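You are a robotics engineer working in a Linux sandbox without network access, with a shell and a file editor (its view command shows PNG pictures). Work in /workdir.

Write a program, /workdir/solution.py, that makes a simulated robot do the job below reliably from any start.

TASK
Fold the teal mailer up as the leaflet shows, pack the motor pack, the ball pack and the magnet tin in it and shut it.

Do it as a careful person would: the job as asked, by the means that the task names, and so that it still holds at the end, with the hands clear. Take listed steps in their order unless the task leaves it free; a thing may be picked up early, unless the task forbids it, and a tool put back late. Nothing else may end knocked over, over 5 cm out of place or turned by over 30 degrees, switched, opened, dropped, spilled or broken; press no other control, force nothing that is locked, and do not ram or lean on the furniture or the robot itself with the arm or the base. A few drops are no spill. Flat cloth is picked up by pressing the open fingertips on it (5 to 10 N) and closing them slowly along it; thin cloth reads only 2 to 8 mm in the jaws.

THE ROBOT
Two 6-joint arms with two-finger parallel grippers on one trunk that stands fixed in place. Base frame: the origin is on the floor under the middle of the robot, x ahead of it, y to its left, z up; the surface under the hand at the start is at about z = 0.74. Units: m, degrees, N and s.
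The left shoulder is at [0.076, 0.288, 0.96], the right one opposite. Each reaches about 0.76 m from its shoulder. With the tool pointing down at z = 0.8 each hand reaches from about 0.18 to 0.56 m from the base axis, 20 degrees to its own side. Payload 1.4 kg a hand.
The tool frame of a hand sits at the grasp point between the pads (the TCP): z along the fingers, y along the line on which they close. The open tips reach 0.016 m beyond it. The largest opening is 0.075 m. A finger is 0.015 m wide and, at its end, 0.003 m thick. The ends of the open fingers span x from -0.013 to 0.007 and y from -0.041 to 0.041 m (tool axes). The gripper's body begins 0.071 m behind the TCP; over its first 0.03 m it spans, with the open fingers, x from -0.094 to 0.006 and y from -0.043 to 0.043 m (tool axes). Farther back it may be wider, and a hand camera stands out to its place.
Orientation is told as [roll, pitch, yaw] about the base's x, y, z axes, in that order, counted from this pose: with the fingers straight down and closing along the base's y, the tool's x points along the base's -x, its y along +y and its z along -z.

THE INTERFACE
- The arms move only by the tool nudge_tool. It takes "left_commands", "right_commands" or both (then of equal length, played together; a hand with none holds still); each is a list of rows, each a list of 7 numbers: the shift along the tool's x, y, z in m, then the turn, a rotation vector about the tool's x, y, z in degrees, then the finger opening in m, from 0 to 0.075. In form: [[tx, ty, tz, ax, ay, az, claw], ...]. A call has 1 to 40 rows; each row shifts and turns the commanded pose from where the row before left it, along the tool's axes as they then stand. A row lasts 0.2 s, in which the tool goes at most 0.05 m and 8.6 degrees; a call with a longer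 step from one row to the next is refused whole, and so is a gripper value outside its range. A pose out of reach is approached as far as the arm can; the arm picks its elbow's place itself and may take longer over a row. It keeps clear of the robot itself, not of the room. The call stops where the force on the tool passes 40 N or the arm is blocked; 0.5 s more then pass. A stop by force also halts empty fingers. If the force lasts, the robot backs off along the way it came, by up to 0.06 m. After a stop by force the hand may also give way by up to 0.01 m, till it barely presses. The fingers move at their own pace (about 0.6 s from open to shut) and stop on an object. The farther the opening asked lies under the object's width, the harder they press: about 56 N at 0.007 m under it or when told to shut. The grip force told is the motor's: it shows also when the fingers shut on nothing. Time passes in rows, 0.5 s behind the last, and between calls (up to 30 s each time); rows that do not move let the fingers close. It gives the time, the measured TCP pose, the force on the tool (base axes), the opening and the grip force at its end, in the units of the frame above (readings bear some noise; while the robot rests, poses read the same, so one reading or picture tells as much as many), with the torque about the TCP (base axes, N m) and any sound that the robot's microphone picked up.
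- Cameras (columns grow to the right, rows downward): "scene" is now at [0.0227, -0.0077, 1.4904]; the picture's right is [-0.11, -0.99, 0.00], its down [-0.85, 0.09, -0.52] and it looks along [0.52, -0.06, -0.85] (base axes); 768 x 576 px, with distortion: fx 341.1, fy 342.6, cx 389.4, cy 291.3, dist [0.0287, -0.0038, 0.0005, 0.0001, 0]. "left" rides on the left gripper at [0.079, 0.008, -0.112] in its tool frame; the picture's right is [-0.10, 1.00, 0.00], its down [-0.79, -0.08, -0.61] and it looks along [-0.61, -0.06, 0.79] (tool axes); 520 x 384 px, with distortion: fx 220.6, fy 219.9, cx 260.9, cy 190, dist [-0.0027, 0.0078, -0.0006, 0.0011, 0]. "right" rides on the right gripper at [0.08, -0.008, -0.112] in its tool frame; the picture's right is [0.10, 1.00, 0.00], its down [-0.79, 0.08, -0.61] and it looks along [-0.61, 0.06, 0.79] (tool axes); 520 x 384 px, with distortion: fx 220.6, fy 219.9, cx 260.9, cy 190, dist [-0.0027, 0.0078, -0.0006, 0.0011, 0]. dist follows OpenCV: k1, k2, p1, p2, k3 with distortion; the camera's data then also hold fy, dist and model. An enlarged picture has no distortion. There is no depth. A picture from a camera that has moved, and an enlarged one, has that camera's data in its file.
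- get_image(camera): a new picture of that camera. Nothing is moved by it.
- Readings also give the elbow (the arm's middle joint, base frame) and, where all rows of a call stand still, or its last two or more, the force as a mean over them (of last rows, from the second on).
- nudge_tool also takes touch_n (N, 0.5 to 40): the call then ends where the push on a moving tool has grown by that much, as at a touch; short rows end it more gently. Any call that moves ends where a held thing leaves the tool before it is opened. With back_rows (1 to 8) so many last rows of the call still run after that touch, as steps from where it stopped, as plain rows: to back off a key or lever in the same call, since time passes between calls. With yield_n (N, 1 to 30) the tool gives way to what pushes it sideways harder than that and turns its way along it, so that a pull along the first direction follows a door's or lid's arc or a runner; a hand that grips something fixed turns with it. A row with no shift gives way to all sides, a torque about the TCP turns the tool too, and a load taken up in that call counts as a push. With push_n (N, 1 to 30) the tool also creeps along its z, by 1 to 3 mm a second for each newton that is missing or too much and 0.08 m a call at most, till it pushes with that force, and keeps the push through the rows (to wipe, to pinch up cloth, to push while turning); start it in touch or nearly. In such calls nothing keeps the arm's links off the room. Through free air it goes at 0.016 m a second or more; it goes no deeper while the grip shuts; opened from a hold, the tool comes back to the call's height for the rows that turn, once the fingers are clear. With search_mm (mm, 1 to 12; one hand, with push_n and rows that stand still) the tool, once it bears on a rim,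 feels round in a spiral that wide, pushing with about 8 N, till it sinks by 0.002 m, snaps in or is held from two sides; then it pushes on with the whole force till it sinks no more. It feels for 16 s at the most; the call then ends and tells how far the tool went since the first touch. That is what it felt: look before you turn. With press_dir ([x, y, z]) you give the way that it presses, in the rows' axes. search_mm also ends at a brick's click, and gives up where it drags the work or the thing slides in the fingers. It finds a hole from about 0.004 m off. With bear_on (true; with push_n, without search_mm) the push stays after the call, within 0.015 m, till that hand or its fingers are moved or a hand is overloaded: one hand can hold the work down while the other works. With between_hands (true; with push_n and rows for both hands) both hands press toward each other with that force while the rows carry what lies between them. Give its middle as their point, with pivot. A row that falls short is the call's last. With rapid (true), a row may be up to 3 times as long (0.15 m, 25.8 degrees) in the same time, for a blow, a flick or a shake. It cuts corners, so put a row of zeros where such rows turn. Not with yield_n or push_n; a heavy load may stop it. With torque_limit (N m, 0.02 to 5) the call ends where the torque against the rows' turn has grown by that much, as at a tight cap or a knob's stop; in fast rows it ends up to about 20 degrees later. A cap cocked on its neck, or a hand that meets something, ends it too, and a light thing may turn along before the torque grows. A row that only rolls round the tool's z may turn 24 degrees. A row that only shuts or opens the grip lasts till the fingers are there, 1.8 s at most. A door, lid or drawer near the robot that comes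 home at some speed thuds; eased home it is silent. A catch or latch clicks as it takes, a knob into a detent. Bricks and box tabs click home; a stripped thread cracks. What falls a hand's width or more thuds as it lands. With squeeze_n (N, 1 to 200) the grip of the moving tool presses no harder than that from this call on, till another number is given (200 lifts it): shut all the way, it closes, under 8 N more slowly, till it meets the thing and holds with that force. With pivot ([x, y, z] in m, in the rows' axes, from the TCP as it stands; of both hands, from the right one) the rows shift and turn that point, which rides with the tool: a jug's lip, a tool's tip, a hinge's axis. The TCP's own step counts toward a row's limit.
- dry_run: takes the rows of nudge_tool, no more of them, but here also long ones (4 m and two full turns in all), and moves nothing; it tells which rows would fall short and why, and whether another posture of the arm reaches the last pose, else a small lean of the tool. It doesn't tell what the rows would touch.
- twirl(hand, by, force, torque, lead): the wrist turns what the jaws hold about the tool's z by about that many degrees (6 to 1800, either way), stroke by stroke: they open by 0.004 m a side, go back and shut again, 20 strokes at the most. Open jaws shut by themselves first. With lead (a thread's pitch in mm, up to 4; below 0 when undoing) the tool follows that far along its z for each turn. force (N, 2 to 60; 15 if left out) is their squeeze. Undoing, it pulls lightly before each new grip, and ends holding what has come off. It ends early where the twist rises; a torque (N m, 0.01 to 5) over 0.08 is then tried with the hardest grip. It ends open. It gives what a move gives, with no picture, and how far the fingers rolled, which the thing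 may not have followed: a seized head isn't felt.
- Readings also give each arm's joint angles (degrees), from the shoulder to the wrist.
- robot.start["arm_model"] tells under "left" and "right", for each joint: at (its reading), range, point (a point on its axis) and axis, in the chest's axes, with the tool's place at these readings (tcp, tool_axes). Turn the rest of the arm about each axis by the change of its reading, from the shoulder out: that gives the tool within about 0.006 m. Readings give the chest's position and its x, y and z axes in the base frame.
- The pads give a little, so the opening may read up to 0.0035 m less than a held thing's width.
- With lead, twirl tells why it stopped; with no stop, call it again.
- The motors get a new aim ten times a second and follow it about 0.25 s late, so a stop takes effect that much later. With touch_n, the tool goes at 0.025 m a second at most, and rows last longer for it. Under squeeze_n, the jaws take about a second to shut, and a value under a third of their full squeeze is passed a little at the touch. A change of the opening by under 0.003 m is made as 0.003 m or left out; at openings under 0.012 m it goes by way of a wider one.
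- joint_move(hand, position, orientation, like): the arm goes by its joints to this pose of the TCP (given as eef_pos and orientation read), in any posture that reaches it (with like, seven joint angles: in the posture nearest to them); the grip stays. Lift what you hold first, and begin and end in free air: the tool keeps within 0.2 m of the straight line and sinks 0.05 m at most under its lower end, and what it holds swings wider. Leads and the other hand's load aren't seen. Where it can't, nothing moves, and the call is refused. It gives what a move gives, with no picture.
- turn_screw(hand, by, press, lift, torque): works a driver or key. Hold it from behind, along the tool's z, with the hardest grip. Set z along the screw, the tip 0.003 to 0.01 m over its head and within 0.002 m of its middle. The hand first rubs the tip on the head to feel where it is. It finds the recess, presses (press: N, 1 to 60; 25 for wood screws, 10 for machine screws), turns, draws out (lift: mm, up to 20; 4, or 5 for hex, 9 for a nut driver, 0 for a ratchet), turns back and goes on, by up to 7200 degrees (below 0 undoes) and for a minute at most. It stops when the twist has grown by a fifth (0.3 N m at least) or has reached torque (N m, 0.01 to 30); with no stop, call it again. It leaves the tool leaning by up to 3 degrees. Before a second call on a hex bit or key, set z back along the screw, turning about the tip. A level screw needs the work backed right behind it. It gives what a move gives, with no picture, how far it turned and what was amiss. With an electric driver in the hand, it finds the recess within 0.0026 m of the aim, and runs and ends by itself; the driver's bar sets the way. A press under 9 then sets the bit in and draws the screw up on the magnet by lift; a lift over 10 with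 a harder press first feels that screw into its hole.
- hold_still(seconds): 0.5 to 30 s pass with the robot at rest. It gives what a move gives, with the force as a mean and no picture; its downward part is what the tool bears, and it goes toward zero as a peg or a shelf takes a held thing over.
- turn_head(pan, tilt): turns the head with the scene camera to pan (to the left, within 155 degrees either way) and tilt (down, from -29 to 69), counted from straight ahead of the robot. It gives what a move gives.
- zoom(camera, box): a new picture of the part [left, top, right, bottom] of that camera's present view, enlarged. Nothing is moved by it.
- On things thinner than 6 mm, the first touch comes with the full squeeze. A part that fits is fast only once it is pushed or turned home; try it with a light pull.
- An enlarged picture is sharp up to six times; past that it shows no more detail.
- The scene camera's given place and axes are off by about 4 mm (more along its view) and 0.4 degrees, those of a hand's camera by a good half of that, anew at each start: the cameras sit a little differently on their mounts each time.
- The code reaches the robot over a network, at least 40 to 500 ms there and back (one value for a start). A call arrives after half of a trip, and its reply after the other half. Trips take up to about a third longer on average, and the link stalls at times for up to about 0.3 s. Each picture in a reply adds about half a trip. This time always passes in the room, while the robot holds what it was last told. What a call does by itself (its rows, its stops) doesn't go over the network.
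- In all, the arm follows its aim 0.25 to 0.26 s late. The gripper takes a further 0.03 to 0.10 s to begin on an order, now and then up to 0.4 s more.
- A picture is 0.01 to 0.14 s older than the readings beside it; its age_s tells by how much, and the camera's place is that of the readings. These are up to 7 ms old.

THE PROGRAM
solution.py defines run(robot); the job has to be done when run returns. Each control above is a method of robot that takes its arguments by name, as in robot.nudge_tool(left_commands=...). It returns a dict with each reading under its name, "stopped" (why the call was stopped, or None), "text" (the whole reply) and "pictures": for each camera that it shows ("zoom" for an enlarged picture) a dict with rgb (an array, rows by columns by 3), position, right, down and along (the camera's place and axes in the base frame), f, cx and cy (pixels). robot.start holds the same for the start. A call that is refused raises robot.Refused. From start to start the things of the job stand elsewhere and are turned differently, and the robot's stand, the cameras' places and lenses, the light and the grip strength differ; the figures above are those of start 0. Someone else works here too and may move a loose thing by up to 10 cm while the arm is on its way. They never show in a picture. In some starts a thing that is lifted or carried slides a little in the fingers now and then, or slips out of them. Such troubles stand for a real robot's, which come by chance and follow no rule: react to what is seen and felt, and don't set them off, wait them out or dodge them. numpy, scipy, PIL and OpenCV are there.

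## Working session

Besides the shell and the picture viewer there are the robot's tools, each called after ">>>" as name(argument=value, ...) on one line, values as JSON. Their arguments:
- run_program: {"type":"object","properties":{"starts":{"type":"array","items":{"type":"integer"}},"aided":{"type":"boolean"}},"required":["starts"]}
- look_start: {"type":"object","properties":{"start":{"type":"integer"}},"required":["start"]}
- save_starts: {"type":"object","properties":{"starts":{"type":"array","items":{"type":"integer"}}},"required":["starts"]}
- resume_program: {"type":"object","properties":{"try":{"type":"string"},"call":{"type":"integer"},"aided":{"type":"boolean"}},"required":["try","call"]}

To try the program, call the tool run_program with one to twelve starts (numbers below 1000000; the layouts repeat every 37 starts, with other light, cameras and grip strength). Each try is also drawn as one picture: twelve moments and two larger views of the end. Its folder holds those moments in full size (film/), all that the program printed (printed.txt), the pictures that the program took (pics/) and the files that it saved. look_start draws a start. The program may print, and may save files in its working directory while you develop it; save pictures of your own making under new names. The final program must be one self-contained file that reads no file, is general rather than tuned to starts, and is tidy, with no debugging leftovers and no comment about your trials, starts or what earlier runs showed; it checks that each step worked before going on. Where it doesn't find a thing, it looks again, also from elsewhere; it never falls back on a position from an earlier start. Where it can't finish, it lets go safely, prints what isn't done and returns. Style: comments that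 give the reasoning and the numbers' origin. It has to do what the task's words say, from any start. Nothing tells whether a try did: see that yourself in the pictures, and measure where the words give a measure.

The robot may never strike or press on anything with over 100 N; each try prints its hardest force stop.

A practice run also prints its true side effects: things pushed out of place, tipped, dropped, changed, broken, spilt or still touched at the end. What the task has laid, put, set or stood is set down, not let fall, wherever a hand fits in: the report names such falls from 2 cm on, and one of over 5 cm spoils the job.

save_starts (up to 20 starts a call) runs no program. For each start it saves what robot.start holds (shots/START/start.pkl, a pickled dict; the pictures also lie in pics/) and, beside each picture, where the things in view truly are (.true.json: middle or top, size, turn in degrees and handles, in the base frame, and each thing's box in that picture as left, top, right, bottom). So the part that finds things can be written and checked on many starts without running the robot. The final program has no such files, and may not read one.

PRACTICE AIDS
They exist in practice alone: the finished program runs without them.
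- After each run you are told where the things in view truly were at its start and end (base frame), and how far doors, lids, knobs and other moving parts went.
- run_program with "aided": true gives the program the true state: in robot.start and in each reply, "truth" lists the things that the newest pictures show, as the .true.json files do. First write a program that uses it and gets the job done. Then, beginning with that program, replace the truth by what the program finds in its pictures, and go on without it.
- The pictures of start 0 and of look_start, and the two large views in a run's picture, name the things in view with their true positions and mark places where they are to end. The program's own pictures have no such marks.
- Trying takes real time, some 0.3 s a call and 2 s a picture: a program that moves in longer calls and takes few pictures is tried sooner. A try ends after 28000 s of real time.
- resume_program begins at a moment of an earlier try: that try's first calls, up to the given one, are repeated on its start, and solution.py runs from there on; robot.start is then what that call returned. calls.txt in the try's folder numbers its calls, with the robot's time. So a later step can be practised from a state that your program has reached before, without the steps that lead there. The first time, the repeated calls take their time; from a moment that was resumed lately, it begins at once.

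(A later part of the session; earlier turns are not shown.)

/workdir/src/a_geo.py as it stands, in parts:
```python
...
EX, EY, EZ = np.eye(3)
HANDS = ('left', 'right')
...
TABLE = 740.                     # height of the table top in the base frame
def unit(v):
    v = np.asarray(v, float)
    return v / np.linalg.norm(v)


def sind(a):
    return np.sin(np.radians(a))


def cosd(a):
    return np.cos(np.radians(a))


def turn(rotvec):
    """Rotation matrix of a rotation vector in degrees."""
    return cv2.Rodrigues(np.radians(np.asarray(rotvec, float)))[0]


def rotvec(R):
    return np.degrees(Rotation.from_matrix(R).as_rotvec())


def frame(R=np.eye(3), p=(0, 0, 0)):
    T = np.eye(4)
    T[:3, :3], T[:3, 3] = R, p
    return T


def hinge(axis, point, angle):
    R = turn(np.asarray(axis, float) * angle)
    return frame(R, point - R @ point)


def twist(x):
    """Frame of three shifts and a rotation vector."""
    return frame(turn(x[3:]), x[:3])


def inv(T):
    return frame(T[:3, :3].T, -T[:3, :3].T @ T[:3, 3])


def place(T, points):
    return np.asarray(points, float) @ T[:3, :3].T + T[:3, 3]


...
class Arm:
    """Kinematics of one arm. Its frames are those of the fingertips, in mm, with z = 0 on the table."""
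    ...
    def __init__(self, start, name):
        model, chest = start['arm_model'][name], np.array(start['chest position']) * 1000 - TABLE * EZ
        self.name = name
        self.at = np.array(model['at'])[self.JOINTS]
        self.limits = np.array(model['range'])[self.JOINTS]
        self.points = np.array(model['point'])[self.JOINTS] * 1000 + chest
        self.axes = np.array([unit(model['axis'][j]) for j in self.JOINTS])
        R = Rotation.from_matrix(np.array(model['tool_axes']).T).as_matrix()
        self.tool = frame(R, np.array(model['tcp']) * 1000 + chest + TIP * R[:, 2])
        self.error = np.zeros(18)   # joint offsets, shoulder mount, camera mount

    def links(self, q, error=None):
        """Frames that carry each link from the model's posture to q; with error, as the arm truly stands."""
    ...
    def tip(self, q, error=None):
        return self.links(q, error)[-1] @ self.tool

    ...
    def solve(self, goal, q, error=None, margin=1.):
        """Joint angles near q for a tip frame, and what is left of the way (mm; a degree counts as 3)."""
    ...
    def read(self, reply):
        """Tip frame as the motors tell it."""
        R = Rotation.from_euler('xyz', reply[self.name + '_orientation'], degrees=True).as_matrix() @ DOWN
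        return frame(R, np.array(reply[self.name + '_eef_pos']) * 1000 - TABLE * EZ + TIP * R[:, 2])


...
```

```bash
cd /workdir
cat > src/b_card.py <<'E'


# The blank, measured flat in pictures of it: mm from the middle of its bottom, X to the right, Y away from the
# robot. Each panel has its parent, the axis and a point of its crease, and its outline; a fold upward is positive.
CARD = 3.


def both_sides(half):
    return half + [(-x, y) for x, y in reversed(half) if x]


def blank_panels():
    ear = [(95, 57.4), (140.6, 57.4), (144.6, 61), (144.6, 98.6), (120.2, 113), (95, 114.4)]
    wing = [(86.4, 120), (96, 121.2), (104.8, 124.8), (113.4, 130.6), (121, 138), (131, 150.4), (140.5, 164.5),
            (140.5, 195.4), (86.4, 214.9)]
    notch = [(0, -105.8), (6.2, -107.4), (9.8, -111.4), (11.4, -116.7)]
    tuck = [(82, 222), (82, 256.5), (80.6, 264.2), (76, 271.2), (68.6, 276.3), (60, 278)]
    panels = {'bottom': (None, EX, (0, 0), both_sides([(98.3, -54), (98.3, 54)])),
              'front': ('bottom', -EX, (0, -54), both_sides(notch + [(95, -116.7), (95, -54)])),
              'back': ('bottom', EX, (0, 54), both_sides([(95, 54), (95, 117)])),
              'lid': ('back', EX, (0, 117), both_sides([(87, 117), (87, 222)])),
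              'tuck': ('lid', EX, (0, 222), both_sides(tuck))}
    for side, s in (('left', -1), ('right', 1)):
        for name, parent, x, outline in (
                ('front ear', 'front', 95, [(x, -y) for x, y in ear]), ('back ear', 'back', 95, ear),
                ('wing', 'lid', 86.4, wing),
                ('outer', 'bottom', 98.3, [(98.3, -55.3), (161.4, -55.3), (161.4, 55.3), (98.3, 55.3)]),
                ('top', side + ' outer', 161.4, [(161.4, -51.5), (168.1, -51.3), (168.1, 51.3), (161.4, 51.5)]),
                ('inner', side + ' top', 168.1, [(168.1, -51.3), (228.7, -47.8), (228.7, 47.8), (168.1, 51.3)])):
            panels[f'{side} {name}'] = (parent, -s * EY, (s * x, 0), [(s * u, v) for u, v in outline])
    return {name: (parent, axis, np.array([*point, CARD / 2]), np.array(outline, float))
            for name, (parent, axis, point, outline) in panels.items()}


PANELS = blank_panels()


def panel_frames(folds):
    """Where each panel stands in the box's frame when the creases have these angles."""
    frames = {}
    for name, (parent, axis, point, _) in PANELS.items():
        frames[name] = np.eye(4) if parent is None else frames[parent] @ hinge(axis, point, folds.get(name, 0.))
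    return frames


def stance(lean, toward, camera):
    """Tool axes in the box's frame: fingers down with the camera at one bearing, then the hand leant over toward
    another. Bearings count from the box's X: 0 is right, 90 away from the robot, 270 toward it."""
    x = np.array([cosd(camera), sind(camera), 0])
    return turn(lean * np.array([-sind(toward), cosd(toward), 0])) @ np.c_[x, np.cross(-EZ, x), -EZ]


def mirrored(T):
    """The other hand's frame for the same work on the other side of the box."""
    return np.diag([-1., 1, 1, 1]) @ T @ np.diag([1., -1, 1, 1])
E
cat > dev/design.py <<'E'
import pickle,sys,os
for f in ('a_geo','b_card'): exec(open(f'/workdir/src/{f}.py').read())
np.set_printoptions(precision=1,suppress=True,linewidth=200)
_st=pickle.load(open('/workdir/shots/16/start.pkl','rb')); ARMS={h:Arm(_st,h) for h in HANDS}
def boxT(x,y=0,yaw=0): return frame(turn(EZ*(yaw-90)),[x,y,0])
def _finger():
    P=[]
    for z in np.r_[0:12:2.,12:90:4.]:
        xm=np.interp(z,[0,56,66,90],[-5,-58,-94,-94]); th=np.interp(z,[0,26,71,90],[1.9,6.5,24,24])
        for x in np.linspace(xm,6,max(3,int((6-xm)/5))):
            P+=[(x,0,-z),(x,th,-z)]
    return np.array(P)
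FING=_finger()
def _boxpts(lo,hi,d=8):
    g=np.stack(np.meshgrid(*[np.linspace(a,b,max(2,int((b-a)/d)+1)) for a,b in zip(lo,hi)]),-1).reshape(-1,3)
    return g[((g==lo)|(g==hi)).any(1)]
def _cyl(a,b,r,n=14):
    a,b=np.array(a,float),np.array(b,float); u=unit(b-a); v=unit(np.cross(u,[.3,.5,.81])); w=np.cross(u,v)
    return np.array([p+r*(cosd(t)*v+sind(t)*w) for p in np.linspace(a,b,max(2,int(np.linalg.norm(b-a)/10))) for t in np.arange(n)*360/n])
BODY=np.r_[_boxpts([-94,-43,-104],[6,43,-87]),_cyl([-44,0,-104],[-44,0,-156],30),_cyl([-44,0,-156],[-44,0,-215],38),_boxpts([70,-22,-153],[100,22,-120]),_cyl([0,0,-100],[80,0,-135],10,6)]
def handpts(gap):
    return np.r_[FING+[0,gap/2,0],(FING+[0,gap/2,0])*[1,-1,1],BODY]
SDF={}
for n,(_,_,_,o) in PANELS.items():
    m=np.ones((700,700),np.uint8); cv2.fillPoly(m,[np.int32(np.round((o+[350,300])*16))],0,shift=4); SDF[n]=cv2.distanceTransform(m,cv2.DIST_L2,5)
def cardclear(P,folds,skip=()):
    best=(999,'',None)
    for n,F in panel_frames(folds).items():
        if n in skip: continue
        L=place(inv(F),P); d=SDF[n][np.clip(np.round(L[:,1]+300),0,699).astype(int),np.clip(np.round(L[:,0]+350),0,699).astype(int)]
        d=np.hypot(d,np.maximum(np.abs(L[:,2]-1.5)-1.5,0)); i=d.argmin()
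        if d[i]<best[0]: best=(d[i],n,i)
    return best
RAD=np.array([45,45,40,35,30,10,15,3.]); NAMES=['up','fore','w1','w2','motor','body','cam','fing']
def skel(h,q,gap=0):
    a=ARMS[h]; L=a.links(q); P=np.einsum('nij,nj->ni',L[:,:3,:3],a.points)+L[:,:3,3]; T=L[-1]@a.tool
    seg=lambda A,B,n=7:np.linspace(A,B,n); t=lambda *p:place(T,p); j5=t(-44,0,-183); g=gap/2
    S=[seg(P[1],P[2]),seg(P[2],P[3],12),seg(P[3],j5),seg(j5,P[4],3),seg(t(-44,0,-160),t(-44,0,-105)),np.r_[seg(t(-84,-33,-95),t(-4,-33,-95)),seg(t(-84,33,-95),t(-4,33,-95))],seg(t(0,0,-100),t(85,0,-137)),
       np.r_[tuple(seg(t(0,s*g,0),t(x,s*(g+20),-68)) for s in (-1,1) for x in (-3,-85))]]
    return np.concatenate(S),np.concatenate([np.full(len(s),i) for i,s in enumerate(S)])
def bodyclear(S,k):
    def bx(lo,hi): return np.linalg.norm(np.maximum(np.maximum(np.array(lo)-S,S-hi),0),axis=1)
    d=np.minimum(bx([-100,-135,-700],[158,135,105]),bx([-100,-130,100],[122,130,450]))-RAD[k]; d[k==0]=99
    return d.min(),NAMES[k[d.argmin()]]
Q0=np.array([20,40,80,40,90,0.])
def ik(h,T,q0=None):
    best=None
    for q in ([q0] if q0 is not None else [])+[Q0,Q0+[0,0,0,0,0,80],Q0-[0,0,0,0,0,80],np.array([0,20,120,-30,90,0.])]:
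        r=ARMS[h].solve(T,q,margin=0)
        if best is None or r[1]<best[1]: best=r
        if r[1]<.1: break
    return best
def check(B,folds,hands,near=14,q0={}):
    """hands: {hand:(T box frame,gap[,skip])} -> margins"""
    out={};S={}
    for h,v in hands.items():
        T,gap=v[:2]; q,e=ik(h,B@T,q0.get(h)); lim=ARMS[h].limits.copy(); lim[2,0]=14; lim[4]=[15,165]
        m=np.minimum(q-lim[:,0],lim[:,1]-q); out[h[0]+' joint']=(m.min()-e,'J%d %s'%(m.argmin()+1,q.round().astype(int)),q)
        L=handpts(gap); far=-L[:,2]>near; P=place(T,L[far])
        d,n,i=cardclear(P,folds,v[2] if len(v)>2 else ()); out[h[0]+' card']=(d,n+' '+str(L[far][i].round().astype(int)))
        out[h[0]+' table']=(P[:,2].min(),'')
        S[h]=skel(h,q,gap); out[h[0]+' body']=bodyclear(*S[h])
    if len(S)==2:
        (A,a),(C,c)=S['left'],S['right']; D=np.linalg.norm(A[:,None]-C,axis=2)-RAD[a][:,None]-RAD[c]; i,j=np.unravel_index(D.argmin(),D.shape)
        out['arms']=(D.min()-20,NAMES[a[i]]+'-'+NAMES[c[j]])
    return out
def show(tag,o): print(tag,' | '.join('%s %.0f %s'%(k,v[0],v[1]) for k,v in o.items() if v[0]<25 or 'joint' in k))
def draw(folds,hands,az=-60,el=25,size=420,span=520,ctr=(0,20,80),items=()):
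    f=-np.array([cosd(el)*cosd(az),cosd(el)*sind(az),sind(el)]); r=unit(np.cross(f,EZ)); V=np.c_[r,np.cross(f,r),f]
    im=np.full((size,size,3),235,np.uint8); Z=np.full((size,size),1e9); to=lambda P:(np.asarray(P)-ctr)@V*[size/span,size/span,1]+[size/2,size/2,0]
    yy,xx=np.mgrid[:size,:size]
    def poly(P,col):
        u=to(P); n=np.cross(u-u.mean(0),np.roll(u,-1,0)-u.mean(0)).sum(0)
        if abs(n[2])<1e-6: return
        m=np.zeros((size,size),np.uint8); cv2.fillPoly(m,[np.int32(u[:,:2]*16)],1,shift=4); cv2.polylines(m,[np.int32(u[:,:2]*16)],True,2,1,shift=4)
        z=np.clip(u[0,2]-(n[0]*(xx-u[0,0])+n[1]*(yy-u[0,1]))/n[2],u[:,2].min(),u[:,2].max()); k=(m>0)&(z<Z); Z[k]=z[k]
        N=unit(np.cross(P-P.mean(0),np.roll(P,-1,0)-P.mean(0)).sum(0)); im[k]=np.array(col)*(.6+.4*abs(N@unit([.3,-.5,.8]))); im[k&(m==2)]=np.array(col)*.35
    for n,F in panel_frames(folds).items(): o=PANELS[n][3]; poly(place(F,np.c_[o,np.full(len(o),1.5)]),(170,160,40))
    from scipy.spatial import ConvexHull
    for h,v in hands.items():
        T,g=v[0],v[1]/2
        fg=np.array([(x,y,-z) for z,xm,th in ((0,-5,1.9),(26,-29,6.5),(66,-60,22),(87,-60,24)) for x in (xm,6) for y in (g,g+th)])
        for pts in (fg,fg*[1,-1,1],_boxpts([-94,-43,-104],[6,43,-87],200),_cyl([-44,0,-104],[-44,0,-215],32,6)[[*range(6),*range(-6,0)]],_boxpts([70,-22,-153],[100,22,-120],200)):
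            P=place(T,pts)
            for s in ConvexHull(P).simplices: poly(P[s],(90,90,230) if h=='right' else (90,200,230))
    return im
def sheet(ims,cols,name='/tmp/m.png'):
    ims=list(ims); ims+=[ims[0]*0]*(-len(ims)%cols); cv2.imwrite(name,np.vstack([np.hstack(ims[i:i+cols]) for i in range(0,len(ims),cols)]))
E
cat > /tmp/a.py <<'E'
exec(open('dev/design.py').read())
def arc(r,a,x,y0=-54,s=-1): return np.array([x,y0+s*r*cosd(a),1.5+r*sind(a)])
for xc in (350,385):
  B=boxT(xc); print('xc',xc)
  hold=(frame(stance(25,180,180),[10,85,3]),40)
  for a,l in ((0,5),(30,15),(60,20)):
    R=turn(EY*15)@stance(l,270,0)
    show(f'B1 {a}',check(B,{},{'left':hold,'right':(frame(R,arc(171,a,25,54)),0)}))
  hold=(frame(stance(25,180,180),[0,22,3]),36)
  for a,l in ((0,5),(30,15),(60,30),(90,25),(115,15)):
    R=turn(EY*25)@stance(l,270,0)
    show(f'F {a}',check(B,{'front':a,'back':35},{'left':hold,'right':(frame(R,arc(63-a/8,a-4,25)),0)}))
E
python3 /tmp/a.py
```

```text
xc 350
B1 0 l joint 55 J5 [ 36  51  83  31  70 -51] | l card 12 back [  6  20 -16] | l table 15  | r joint 46 J3 [ 60  26 129   9  87 -29] | r card 12 front [  6   0 -16] | r table 15  | r body -13 fore
B1 30 l joint 55 J5 [ 36  51  83  31  70 -51] | l card 12 back [  6  20 -16] | l table 15  | r joint 49 J3 [ 61  12 126  22  96 -28] | r body -16 fore
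B1 60 l joint 55 J5 [ 36  51  83  31  70 -51] | l card 12 back [  6  20 -16] | l table 15  | r joint 55 J4 [ 54  11 113  33  98 -35] | r body 4 fore | arms -1 fore-body
F 0 l joint 56 J5 [ 40  41 103  20  71 -47] | l card 12 bottom [  6  18 -16] | l table 15  | r joint 36 J3 [ 57  23 139  -6  81 -30] | r card 6 front [  6   0 -16] | r table 9  | r body -3 fore
F 30 l joint 56 J5 [ 40  41 103  20  71 -47] | l card 12 bottom [  6  18 -16] | l table 15  | r joint 33 J3 [ 61  16 142  -6  91 -26] | r card 5 front [  6   0 -16] | r body -15 fore
F 60 l joint 56 J5 [ 40  41 103  20  71 -47] | l card 12 bottom [  6  18 -16] | l table 15  | r joint 31 J3 [ 65  14 144 -13 108 -23] | r card 5 front [  6  -5 -16] | r body -30 fore
F 90 l joint 56 J5 [ 40  41 103  20  71 -47] | l card 12 bottom [  6  18 -16] | l table 15  | r joint 36 J3 [ 58  15 139  -7  99 -29] | r card 5 front [  6  -5 -16] | r body -6 fore | arms 19 body-fing
F 115 l joint 56 J5 [ 40  41 103  20  71 -47] | l card 8 front [  6 -41 -68] | l table 15  | r joint 44 J3 [ 49  19 131   2  86 -36] | r card 7 front [  6  -5 -16] | r body 19 fore | arms -10 w1-body
xc 385
B1 0 l joint 50 J4 [ 34  58  70  38  69 -54] | l card 12 back [  6  20 -16] | l table 15  | r joint 51 J3 [ 55  29 124  12  86 -34] | r card 12 front [  6   0 -16] | r table 15  | r body 3 fore
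B1 30 l joint 50 J4 [ 34  58  70  38  69 -54] | l card 12 back [  6  20 -16] | l table 15  | r joint 54 J3 [ 56  15 121  23  94 -33] | r body -0 fore
B1 60 l joint 50 J4 [ 34  58  70  38  69 -54] | l card 12 back [  6  20 -16] | l table 15  | r joint 55 J4 [ 50  15 107  33  96 -39] | r body 18 fore | arms -7 fore-body
F 0 l joint 55 J5 [ 37  46  93  25  70 -50] | l card 12 bottom [  6  18 -16] | l table 15  | r joint 41 J3 [ 51  26 134  -3  79 -35] | r card 6 front [  6   0 -16] | r table 9  | r body 14 fore
F 30 l joint 55 J5 [ 37  46  93  25  70 -50] | l card 12 bottom [  6  18 -16] | l table 15  | r joint 38 J3 [ 55  19 137  -5  89 -32] | r card 5 front [  6   0 -16] | r body 3 fore
F 60 l joint 55 J5 [ 37  46  93  25  70 -50] | l card 12 bottom [  6  18 -16] | l table 15  | r joint 34 J3 [ 59  17 141 -14 104 -29] | r card 5 front [  6  -5 -16] | r body -11 fore
F 90 l joint 55 J5 [ 37  46  93  25  70 -50] | l card 12 bottom [  6  18 -16] | l table 15  | r joint 41 J3 [ 52  18 134  -7  96 -34] | r card 5 front [  6  -5 -16] | r body 11 fore | arms 19 body-fing
F 115 l joint 55 J5 [ 37  46  93  25  70 -50] | l card 8 front [  6 -41 -68] | l table 15  | r joint 51 J3 [ 45  23 124   5  84 -40] | r card 7 front [  6  -5 -16] | arms -10 w1-body
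```

```bash
cd /workdir; cat > /tmp/a.py <<'E'
exec(open('dev/design.py').read())
def arc(r,a,x,y0=-54,s=-1): return np.array([x,y0+s*r*cosd(a),1.5+r*sind(a)])
ims=[]
for xc in (355,385):
  B=boxT(xc); print('xc',xc)
  hold=(frame(stance(30,180,180),[15,88,3]),40)
  for a,l in ((0,5),(30,12),(55,15)):
    R=turn(EX*l)@stance(35,0,0)
    show(f'B1 {a}',check(B,{},{'left':hold,'right':(frame(R,arc(171,a,45,54)),0)}))
  hold=(frame(stance(35,180,180),[10,22,3]),36)
  for a,l in ((0,5),(30,10),(60,18),(90,12),(115,10)):
    R=turn(EX*l)@stance(35,0,0); hs={'left':hold,'right':(frame(R,arc(63-max(0,a-60)/5,a-4,45)),0)}
    show(f'F {a}',check(B,{'front':a,'back':35},hs))
  ims.append(draw({'front':a,'back':35},hs,az=-70))
  hold=(frame(stance(40,180,180),[-45,-5,3]),50)
  for a in (25,45,70,90,112):
    fo={'front':90,'back':a,'lid':8}; F=panel_frames(fo)['lid']
    roll=np.interp(a,[25,112],[30,100])
    R=turn(EZ*-5)@turn(EY*-12)@turn(EX*roll)@np.array([[0,0,-1],[-1,0,0],[0,1,0.]])
    p=place(F,[80,178,0])+R[:,1]*37.5
    hs={'left':hold,'right':(frame(R,p),75)}
    show(f'B2 {a}',check(B,fo,hs))
    if xc==385 and a in (25,70,112): ims.append(draw(fo,hs,az=-50)); ims.append(draw(fo,hs,az=30))
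sheet(ims,4)
E
python3 /tmp/a.py
```

```text
xc 355
B1 0 l joint 51 J5 [ 34  51  84  27  66 -52] | l card 11 back [  6  20 -16] | l table 14  | r joint 25 J3 [ 49  19 150 -20  71 -38] | r card 8 front [  6   0 -16] | r table 11  | r body 20 fore
B1 30 l joint 51 J5 [ 34  51  84  27  66 -52] | l card 11 back [  6  20 -16] | l table 14  | r joint 30 J3 [ 49  -1 145   1  75 -41] | r body 21 fore
B1 55 l joint 51 J5 [ 34  51  84  27  66 -52] | l card 11 back [  6  20 -16] | l table 14  | r joint 43 J3 [ 42  -2 132  15  74 -47]
F 0 l joint 48 J5 [ 37  40 108   9  63 -47] | l card 10 bottom [  6  18 -16] | l table 13  | r joint 25 J3 [ 49  20 150 -21  71 -38] | r card 4 front [  6   0 -16] | r table 6  | r body 20 fore
F 30 l joint 48 J5 [ 37  40 108   9  63 -47] | l card 10 bottom [  6  18 -16] | l table 13  | r joint 23 J3 [ 50  11 152 -16  75 -38] | r card 5 front [  6  -5 -16] | r body 16 fore
F 60 l joint 48 J5 [ 37  40 108   9  63 -47] | l card 10 bottom [  6  18 -16] | l table 13  | r joint 23 J3 [ 51   6 152 -16  80 -42] | r card 8 front [  6  -5 -16] | r body 14 fore
F 90 l joint 48 J5 [ 37  40 108   9  63 -47] | l card 10 bottom [  6  18 -16] | l table 13  | r joint 33 J3 [ 43  10 142  -5  72 -46] | r card 4 front [  6  -5 -16] | arms 15 body-fing
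F 115 l joint 48 J5 [ 37  40 108   9  63 -47] | l card 6 front [  6 -42 -72] | l table 13  | r joint 38 J3 [ 39  16 137  -2  69 -48] | r card 4 front [  6  -5 -16] | arms -8 body-fing
B2 25 l joint 41 J5 [ 31  32 126  -1  56 -52] | l card 0 front [-15 -48 -68] | l table 11  | r joint 1 J5 [  6  53  94 -10  17  14] | r card 0 right wing [-20 -38 -16]
B2 45 l joint 41 J5 [ 31  32 126  -1  56 -52] | l card 0 front [-15 -48 -68] | l table 11  | r joint 2 J5 [  7  41 108 -14  17   0] | r card 0 right wing [-20 -38 -16]
B2 70 l joint 41 J5 [ 31  32 126  -1  56 -52] | l card 0 front [-15 -48 -68] | l table 11  | r joint 3 J5 [  9  27 127 -22  18 -16] | r card 0 right wing [ -7 -38 -16]
B2 90 l joint 41 J5 [ 31  32 126  -1  56 -52] | l card 0 front [-15 -48 -68] | l table 11  | r joint 5 J5 [ 11  19 142 -33  20 -29] | r card 0 right wing [ -1 -38 -16]
B2 112 l joint 41 J5 [ 31  32 126  -1  56 -52] | l card 0 front [-15 -48 -68] | l table 11  | r joint 6 J5 [ 13  19 157 -51  21 -43] | r card 0 right wing [  6 -38 -16]
xc 385
B1 0 l joint 50 J5 [ 32  57  73  33  65 -54] | l card 11 back [  6  20 -16] | l table 14  | r joint 30 J3 [ 44  22 145 -16  69 -42] | r card 8 front [  6   0 -16] | r table 11 
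B1 30 l joint 50 J5 [ 32  57  73  33  65 -54] | l card 11 back [  6  20 -16] | l table 14  | r joint 35 J3 [ 44   4 140   3  73 -45]
B1 55 l joint 50 J5 [ 32  57  73  33  65 -54] | l card 11 back [  6  20 -16] | l table 14  | r joint 48 J3 [ 38   3 127  17  71 -51]
F 0 l joint 47 J5 [ 35  44 100  14  62 -50] | l card 10 bottom [  6  18 -16] | l table 13  | r joint 30 J3 [ 44  23 145 -17  69 -42] | r card 4 front [  6   0 -16] | r table 6 
F 30 l joint 47 J5 [ 35  44 100  14  62 -50] | l card 10 bottom [  6  18 -16] | l table 13  | r joint 28 J3 [ 45  14 146 -13  72 -43] | r card 5 front [  6  -5 -16]
F 60 l joint 47 J5 [ 35  44 100  14  62 -50] | l card 10 bottom [  6  18 -16] | l table 13  | r joint 28 J3 [ 46  10 147 -14  77 -46] | r card 8 front [  6  -5 -16]
F 90 l joint 47 J5 [ 35  44 100  14  62 -50] | l card 10 bottom [  6  18 -16] | l table 13  | r joint 39 J3 [ 39  14 136  -2  70 -49] | r card 4 front [  6  -5 -16] | arms 15 body-fing
F 115 l joint 47 J5 [ 35  44 100  14  62 -50] | l card 6 front [  6 -42 -72] | l table 13  | r joint 45 J3 [ 36  20 130   1  68 -52] | r card 4 front [  6  -5 -16] | arms -8 body-fing
B2 25 l joint 40 J5 [ 28  36 118   4  55 -55] | l card 0 front [-15 -48 -68] | l table 11  | r joint 1 J5 [ 6 58 82 -3 16 13] | r card 0 right wing [-20 -38 -16]
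B2 45 l joint 40 J5 [ 28  36 118   4  55 -55] | l card 0 front [-15 -48 -68] | l table 11  | r joint 2 J5 [ 7 46 98 -8 17 -1] | r card 0 right wing [-20 -38 -16]
B2 70 l joint 40 J5 [ 28  36 118   4  55 -55] | l card 0 front [-15 -48 -68] | l table 11  | r joint 3 J5 [  8  32 118 -17  18 -18] | r card 0 right wing [ -7 -38 -16]
B2 90 l joint 40 J5 [ 28  36 118   4  55 -55] | l card 0 front [-15 -48 -68] | l table 11  | r joint 4 J5 [ 10  24 134 -28  19 -31] | r card 0 right wing [ -1 -38 -16]
B2 112 l joint 40 J5 [ 28  36 118   4  55 -55] | l card 0 front [-15 -48 -68] | l table 11  | r joint 5 J5 [ 11  22 150 -45  20 -45] | r card 0 right wing [  6 -38 -16]
```

View /tmp/m.png

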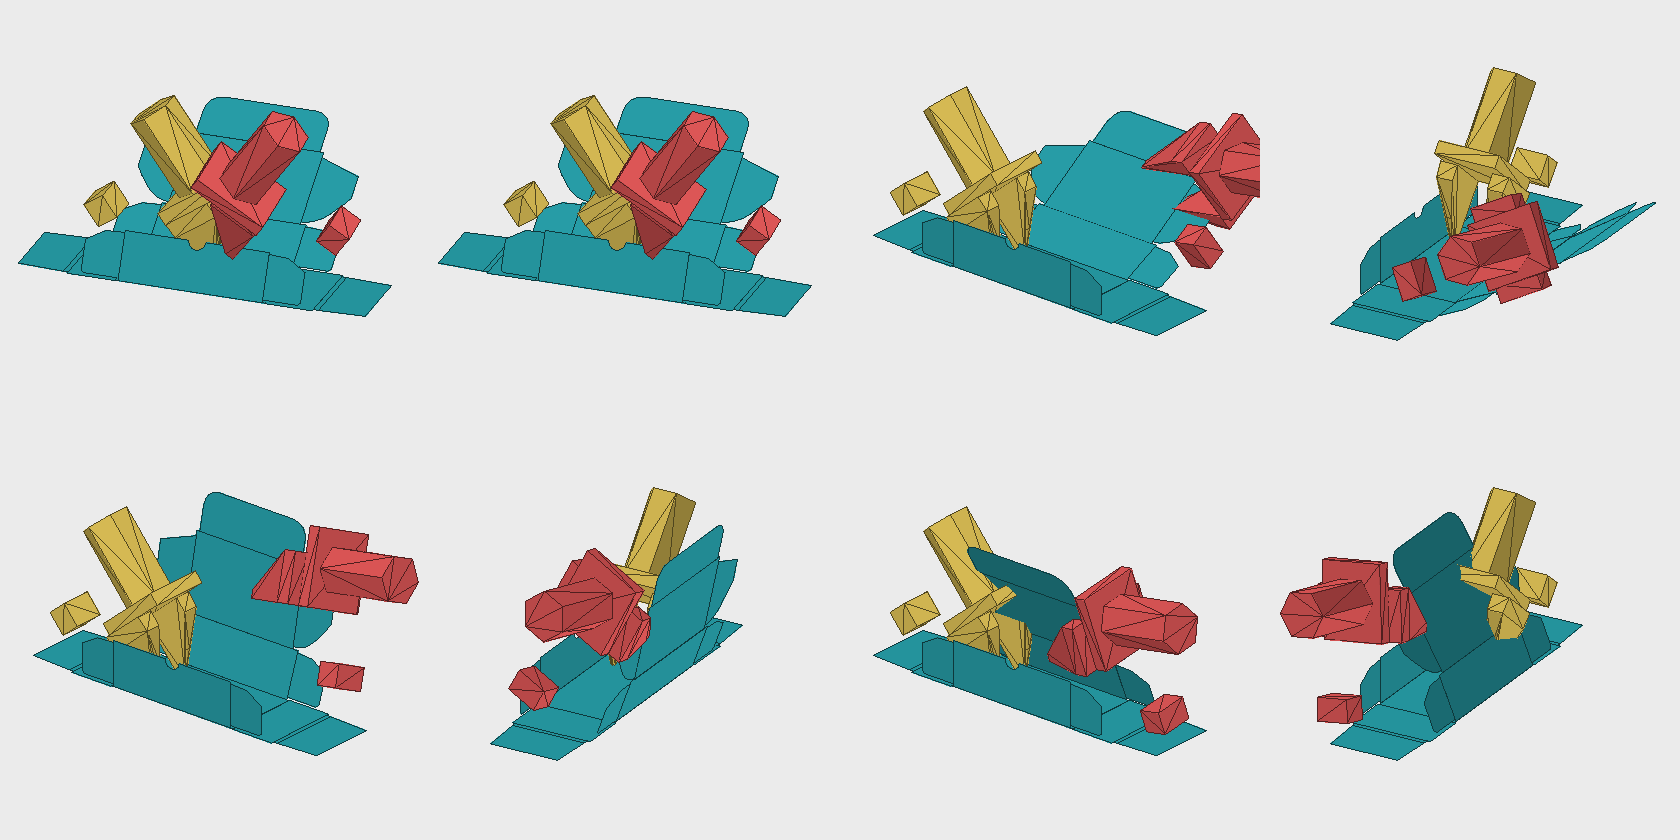

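```bash
cd /workdir; cat >> dev/design.py <<'E'
def search(f,x0,sig,n=400,seed=0):
    rng=np.random.default_rng(seed); x=np.array(x0,float); b=f(x); sig=np.array(sig,float)
    for i in range(n):
        y=x+sig*rng.normal(size=len(x))*(rng.random(len(x))<.6)*(1.05-i/n)**1.5; v=f(y)
        if v>b: x,b=y,v
    return x,b
def worst(o,cap=30): return -np.log(sum(np.exp(-min(v[0],cap)/2) for v in o.values()))*2
E
cat > /tmp/a.py <<'E'
exec(open('dev/design.py').read())
B=boxT(370)
def holder(x): return frame(stance(*x[2:5]),[np.clip(x[0],-82,80),np.clip(x[1],-35,35),3])
def chk(x,fo,more={}):
    o=check(B,fo,{'left':(holder(x),0,('bottom','left outer','left top','left inner')),**more}); o['l table']=(o['l table'][0]+18,''); return o
for name,fo in (('B last',{'front':90,'back':110,'lid':9}),('B, front 68',{'front':68,'back':110,'lid':9}),('B, front 45',{'front':45,'back':110,'lid':9}),('F last',{'front':112,'back':88})):
  for x0 in ([-70,-10,45,190,190],[-70,-10,40,200,270]):
    x,b=search(lambda x:worst(chk(x,fo)),x0,[15,10,10,15,20],250); show(f'{name} {x} {b:.0f}',chk(x,fo))
E
time python3 /tmp/a.py
```

```text
B last [-80.  -10.   20.1 186.5 163.3] -0 l joint 48 J6 [ 35  31 121  15  75 -70] | l card 0 lid [ -27   26 -104]
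B last [-80.  -10.   15.1 196.5 243.3] -0 l joint 65 J5 [ 31  37 110  22  80   5] | l card 0 back [-43  17 -52]
B, front 68 [-85.4 -25.9  30.4 203.5 169.4] 10 l joint 37 J3 [ 36  24 138  -9  75 -61] | l card 10 lid [ -94   43 -104]
B, front 68 [-80.  -10.   15.1 196.5 243.3] -0 l joint 65 J5 [ 31  37 110  22  80   5] | l card 0 back [-43  17 -52]
B, front 45 [-114.   -31.7   36.5  199.6  164.5] 18 l joint 31 J3 [ 34  24 144 -19  69 -66] | l card 18 left wing [   6   43 -104]
B, front 45 [-80.  -10.   15.1 196.5 243.3] -0 l joint 65 J5 [ 31  37 110  22  80   5] | l card 0 back [-43  17 -52]
F last [-82.6   7.   28.7 187.5 175.5] 11 l joint 52 J5 [ 29  32 121   9  67 -61] | l card 11 front [-21 -21 -64]
F last [-80.  -10.   15.1 196.5 243.3] -0 l joint 65 J5 [ 31  37 110  22  80   5] | l card 0 lid [-81   0 -64]
real	0m4.584s
user	0m4.669s
sys	0m0.060s
```

```bash
cd /workdir; cat > src/c_see.py <<'E'


class View:
    """A picture with its camera; pose has the picture's right, its down and the line of sight as axes."""

    def __init__(self, picture):
        self.rgb, self.lens = picture['rgb'], picture
        R = Rotation.from_matrix(np.c_[picture['right'], picture['down'], picture['along']]).as_matrix()
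        self.told = frame(R, np.array(picture['position']) * 1000 - TABLE * EZ)
        self.pose = self.told

    def pixels(self, points, pose=None):
        pose = self.pose if pose is None else pose
        local = (np.asarray(points, float) - pose[:3, 3]) @ pose[:3, :3]
        depth = np.maximum(local[..., 2], 1.)
        x, y = local[..., 0] / depth, local[..., 1] / depth
        if self.lens.get('dist') is not None:
            k1, k2, p1, p2, _ = self.lens['dist']
            r = np.minimum(x * x + y * y, 4)   # the polynomial holds only inside the picture
            g = 1 + k1 * r + k2 * r * r
            x, y = x * g + 2 * p1 * x * y + p2 * (r + 2 * x * x), y * g + p1 * (r + 2 * y * y) + 2 * p2 * x * y
        return np.stack([x * self.lens['f'] + self.lens['cx'], y * self.lens.get('fy', self.lens['f']) + self.lens['cy']], -1)

    def inside(self, u, border=3):
        return (u > border).all(-1) & (u < np.array(self.rgb.shape[1::-1]) - 1 - border).all(-1)

    def from_above(self, xs, ys, z):
        """The picture laid out on a level plane: rows go with xs, columns with ys."""
        x, y = np.meshgrid(xs, ys, indexing='ij')
        u = self.pixels(np.stack([x, y, np.full(x.shape, z)], -1)).astype(np.float32)
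        return cv2.remap(self.rgb, u[..., 0], u[..., 1], cv2.INTER_LINEAR)


def tealness(rgb):
    """About 70 on the card, near 0 on its dark cut edges and on the robot, below 0 on wood."""
    rgb = rgb.astype(np.float32)
    return (rgb[..., 1] + rgb[..., 2]) / 2 - rgb[..., 0]


def on_table(x, y, yaw):
    """Frame of the box; at yaw 0 its front faces the robot."""
    return frame(turn(EZ * (yaw - 90)), (x, y, 0))


def table_pose(box):
    return np.array([box[0, 3], box[1, 3], np.degrees(np.arctan2(box[0, 0], -box[1, 0]))])


def rim_samples(outline, spacing):
    """Points along a polygon, with its direction and its outward normal there."""
    ahead = np.roll(outline, -1, 0)
    winding = np.sign(np.sum(outline[:, 0] * ahead[:, 1] - outline[:, 1] * ahead[:, 0]))
    rows = []
    for a, b in zip(outline, ahead):
        count = int(np.linalg.norm(b - a) / spacing)
        d = unit(b - a)
        rows += [[*(a + (b - a) * (i + .5) / count), 0, *d, 0, d[1] * winding, -d[0] * winding, 0] for i in range(count)]
    return np.array(rows).reshape(-1, 3, 3)


def in_panel(name, points):
    """Which points, given in the flat blank's X and Y, lie in that panel."""
    a = PANELS[name][3]
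    b = np.roll(a, -1, 0)
    x, y = points[..., :1], points[..., 1:2]
    rise = np.where(b[:, 1] == a[:, 1], 1e-9, b[:, 1] - a[:, 1])
    return (((a[:, 1] > y) != (b[:, 1] > y)) & (x < a[:, 0] + (y - a[:, 1]) * (b[:, 0] - a[:, 0]) / rise)).sum(-1) % 2 == 1


def flat_rim():
    """The flat blank's rim on its top face, and which of those samples belong to the four slots."""
    rim = np.concatenate([rim_samples(panel[3], 4) for panel in PANELS.values()])
    beyond = rim[:, 0] + 4 * rim[:, 2]
    tabs = (np.abs(rim[:, 0, 0]) > 228) & (np.abs(np.abs(rim[:, 0, 1]) - 28.5) < 13)
    rim = rim[~np.any([in_panel(name, beyond) for name in PANELS], 0) & ~tabs]
    slot = np.array([(-2.6, -11.6), (2.6, -11.6), (2.6, 11.6), (-2.6, 11.6)])
    slots = np.concatenate([rim_samples(slot + (x, y), 3) for x in (-91.6, 91.6) for y in (-28.4, 28.4)])
    samples = np.r_[rim, slots * [[1], [1], [-1]]]
    samples[:, 0, 2] = CARD
    return samples, np.arange(len(samples)) >= len(rim)


FLAT_RIM, IS_SLOT = flat_rim()
ARM_LENGTH = 150.   # in a camera's pose, a turn is weighed as the shift it makes this far away


def find_blank(view):
    """The flat blank's frame by matching its shape at every turn, and the share of it that is seen as teal."""
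    cell = 5.
    xs, ys = np.arange(-100, 1050, cell), np.arange(-700, 700, cell)
    teal = (tealness(view.from_above(xs, ys, CARD)) > 25).astype(np.float32)
    best = (-np.inf,)
    for yaw in range(-180, 180, 3):
        shape = np.zeros((131, 131), np.uint8)
        for _, _, _, outline in PANELS.values():
            corners = place(on_table(0, 0, yaw), np.c_[outline, 0 * outline[:, 0]])[:, 1::-1] / cell + 65
            cv2.fillPoly(shape, [np.int32(corners * 16)], 1, shift=4)
        border = cv2.dilate(shape, np.ones((7, 7), np.uint8)) - shape
        _, score, _, (j, i) = cv2.minMaxLoc(cv2.matchTemplate(teal, shape.astype(np.float32) - border, cv2.TM_CCORR))
        best = max(best, (score / shape.sum(), xs[i + 65], ys[j + 65], yaw))
    return on_table(*best[1:]), best[0]


def edge_offsets(image, u, normal, reach, level, blocked):
    """How far from each pixel u, along its normal, the image falls most steeply, and whether it clearly does."""
    steps = np.arange(-reach - 1.5, reach + 1.6, .5)
    at = (u[:, None] + normal[:, None] * steps[:, None]).transpose(2, 0, 1)[::-1]
    values = map_coordinates(image, at, order=1, mode='nearest')
    fall = (values[:, :-4] - values[:, 4:]) * (map_coordinates(blocked, at[..., 2:-2], order=0, cval=1) == 0)
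    steps = steps[2:-2]
    j = np.clip(np.argmax(fall * (1 - .3 * np.abs(steps) / reach), 1), 1, len(steps) - 2)
    before, peak, after = (fall[np.arange(len(j)), j + k] for k in (-1, 0, 1))
    offset = steps[j] + .5 * np.clip((before - after) / np.minimum(2 * (before - 2 * peak + after), -1e-6), -1, 1)
    return offset, (peak > .25 * level) & (before > 0) & (after > 0)


def nudged(pose, x):
    return frame(turn(np.degrees(x[3:] / ARM_LENGTH)) @ pose[:3, :3], pose[:3, 3] + x[:3])


def sight_blank(view, pose, reaches):
    """The camera's pose over the flat blank, refined from a guess by the blank's edges. Gives it with the square
    root of its information matrix, or None where too few edges fit."""
    teal = cv2.GaussianBlur(tealness(view.rgb), (0, 0), .7)
    if (teal > 25).mean() < .02:
        return None
    level = np.median(teal[teal > 25])
    teal = np.clip(teal, 0, level)
    black = ((view.rgb.max(-1) < 95) & (teal < 12)).astype(np.uint8)   # the grippers; cut edges are too thin to count
    blocked = cv2.dilate(cv2.morphologyEx(black, cv2.MORPH_OPEN, np.ones((9, 9), np.uint8)), np.ones((9, 9), np.uint8))
    for reach in reaches:
        seen = view.inside(view.pixels(FLAT_RIM[:, 0], pose)) & ((FLAT_RIM[:, 0] - pose[:3, 3]) @ pose[:3, 2] > 20)
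        points, along, outward = FLAT_RIM[seen & ~(IS_SLOT & (reach > 5))].transpose(1, 0, 2)
        if len(points) < 60:
            return None
        u = view.pixels(points, pose)
        normal = (view.pixels(points + .1 * along, pose) - u)[:, ::-1] * [1, -1]
        normal *= np.sign(np.sum(normal * (view.pixels(points + .1 * outward, pose) - u), 1))[:, None]
        normal /= np.linalg.norm(normal, axis=1)[:, None] + 1e-12
        offset, clear = edge_offsets(teal, u, normal, reach, level, blocked)
        J = np.stack([np.sum((view.pixels(points, nudged(pose, .01 * e)) - u) * normal, 1) / .01 for e in np.eye(6)], 1)
        weight = clear * 1.
        for _ in range(6):
            information = J.T @ (J * weight[:, None]) + np.eye(6) * (2 if reach > 5 else .01)
            x = np.linalg.solve(information, J.T @ (weight * offset))
            weight = clear / (1 + ((offset - J @ x) / (reach / 4 + .1)) ** 2) ** 2
        pose = nudged(pose, x)
    if np.sum(weight > .25) < max(50, .4 * len(points)):
        return None
    # However sharp the fit, the arms follow their model only to about a third of a millimetre.
    spread = .6 * np.linalg.inv(information) + np.diag([.3] * 3 + [.25] * 3) ** 2
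    return pose, np.linalg.cholesky(np.linalg.inv(spread)).T
E
cat > /tmp/a.py <<'E'
exec(open('dev/design.py').read()); exec(open('src/c_see.py').read())
import glob,json
pic=_st['pictures']['right']; a=ARMS['right']; v=View(pic); M=inv(a.read(_st))@v.told; print(M)
lay=[]
for s in range(20):
    t=json.load(open(glob.glob(f'shots/{s}/pics/*scene.true.json')[0]))['things'][0]; lay.append(on_table(t['centre'][0]*1000,t['centre'][1]*1000,t['yaw']+90))
lay=lay[::2]+[on_table(330,126,13),on_table(477,69,39)]
blk=np.zeros((384,520),np.uint8); cv2.fillPoly(blk,[np.int32([(100,384),(100,250),(195,155),(215,155),(215,240),(300,240),(300,155),(325,155),(425,250),(425,384)])],1)
def cam(q,e): return a.tip(q,e)@M@twist(e[12:])
def diff(A,B): return np.r_[A[:3,3]-B[:3,3],np.radians(rotvec(A[:3,:3]@B[:3,:3].T))*150]
Z=np.zeros(18); rng=np.random.default_rng(0); B=boxT(370); cands=[]
while len(cands)<260:
    st=(rng.integers(0,8)*10,rng.integers(-10,5)*10,rng.integers(-16,7)*10); p=[rng.integers(2,20)*10,rng.integers(-8,10)*10,rng.integers(7,14)*10]
    T=frame(stance(*st),p); o=check(B,{},{'right':(T,75)}); q=o['r joint'][2]
    if o['r joint'][0]<6 or o['r body'][0]<25 or o['r table'][0]<50: continue
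    S,k=skel('right',q,75)
    if (S[:,1]+RAD[k]).max()>-5 or (S[:,0]+RAD[k]).max()>600: continue
    C=cam(q,Z); Je=np.stack([diff(cam(q,e*.01),C)/.01 for e in np.eye(18)],1); I=[]
    for L in lay:
        P=place(L,FLAT_RIM[:,0]); u=v.pixels(P,C); ok=v.inside(u)&((P-C[:3,3])@C[:3,2]>20); ok[ok]&=blk[u[ok,1].astype(int),u[ok,0].astype(int)]==0
        if ok.sum()<110: I.append(np.zeros((18,18))); continue
        P=P[ok];u=u[ok]; n=(v.pixels(P+.1*FLAT_RIM[ok,1]@L[:3,:3].T,C)-u)[:,::-1]*[1,-1]; n/=np.linalg.norm(n,axis=1)[:,None]
        J=np.stack([np.sum((v.pixels(P,nudged(C,.01*e))-u)*n,1)/.01 for e in np.eye(6)],1)
        I.append(Je.T@np.linalg.inv(1.5*np.linalg.inv(J.T@J+.01*np.eye(6))+np.diag([.4]*3+[.3]*3)**2)@Je)
    cands.append((st,p,np.array(I),q))
work=[(stance(35,0,0),[45,-117,0]),(stance(5,0,270),[230,0,0]),(stance(35,270,270),[95,0,30]),(stance(30,0,0),[40,0,0]),(stance(75,0,300),[85,100,110]),(stance(10,300,270),[0,0,10]),(stance(45,340,340),[110,50,35])]
G=[]
for R,p in work:
    q,e=ik('right',B@frame(R,p)); G.append(np.stack([(a.tip(q,x*.01)-a.tip(q))[:3,3]/.01 for x in np.eye(18)],1))
G=np.concatenate(G); pri=np.diag(1/np.array([2]*6+[4,4,3,.7,.7,.7]+[2.5]*3+[.35]*3)**2)
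def cost(sel):
    H=pri+sum(cands[i][2] for i in sel); return np.sqrt(np.mean(np.einsum('ij,njk,ik->n',G,np.linalg.inv(H),G)**2)**.5/len(work))
for N in (5,7):
    sel=[]
    for it in range(3*N):
        if len(sel)==N: sel.pop(0)
        sel.append(min((i for i in range(len(cands)) if i not in sel),key=lambda i:cost(sel+[i])))
    print(N,cost(sel))
    for i in sel: print('  ',cands[i][0],cands[i][1],cands[i][3].round(),sum(I.any() for I in cands[i][2]))
E
time python3 /tmp/a.py | sed 's/np.int64//g'
```

```text
[[   0.1   -0.8   -0.6   78.4]
 [   1.     0.1    0.1   -8.2]
 [   0.    -0.6    0.8 -127.1]
 [   0.     0.     0.     1. ]]
5 0.8092646544427122
   ((50), (-100), (-100)) [(130), (30), (90)] [ 39.  12. 137.  -7. 126.  37.] 12
   ((70), (-60), (-10)) [(80), (90), (100)] [ 35.  28. 147. -65.  94. -48.] 12
   ((0), (-90), (50)) [(130), (80), (80)] [  29.   36.   91.   54.   90. -111.] 12
   ((70), (-30), (-120)) [(70), (-10), (120)] [ 13.  24. 154. -61.  47.  70.] 12
   ((50), (30), (-130)) [(110), (30), (90)] [ 7. 59. 72. 74. 45. 37.] 12
7 0.6674613741286638
   ((0), (-60), (60)) [(120), (-40), (70)] [  41.   18.  121.   41.   90. -109.] 11
   ((60), (-90), (-60)) [(190), (0), (110)] [ 38.  -2. 161. -32. 122.  -9.] 12
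   ((0), (-90), (50)) [(130), (80), (80)] [  29.   36.   91.   54.   90. -111.] 12
   ((70), (-60), (-10)) [(80), (90), (100)] [ 35.  28. 147. -65.  94. -48.] 12
   ((50), (30), (-130)) [(110), (30), (90)] [ 7. 59. 72. 74. 45. 37.] 12
   ((70), (-50), (-150)) [(20), (30), (130)] [ 30.  27. 153. -69.  81.  97.] 12
   ((60), (-10), (-50)) [(180), (70), (70)] [ -4.  37. 108.  24.  31. -37.] 12
real	0m6.813s
user	0m6.856s
sys	0m0.092s
```

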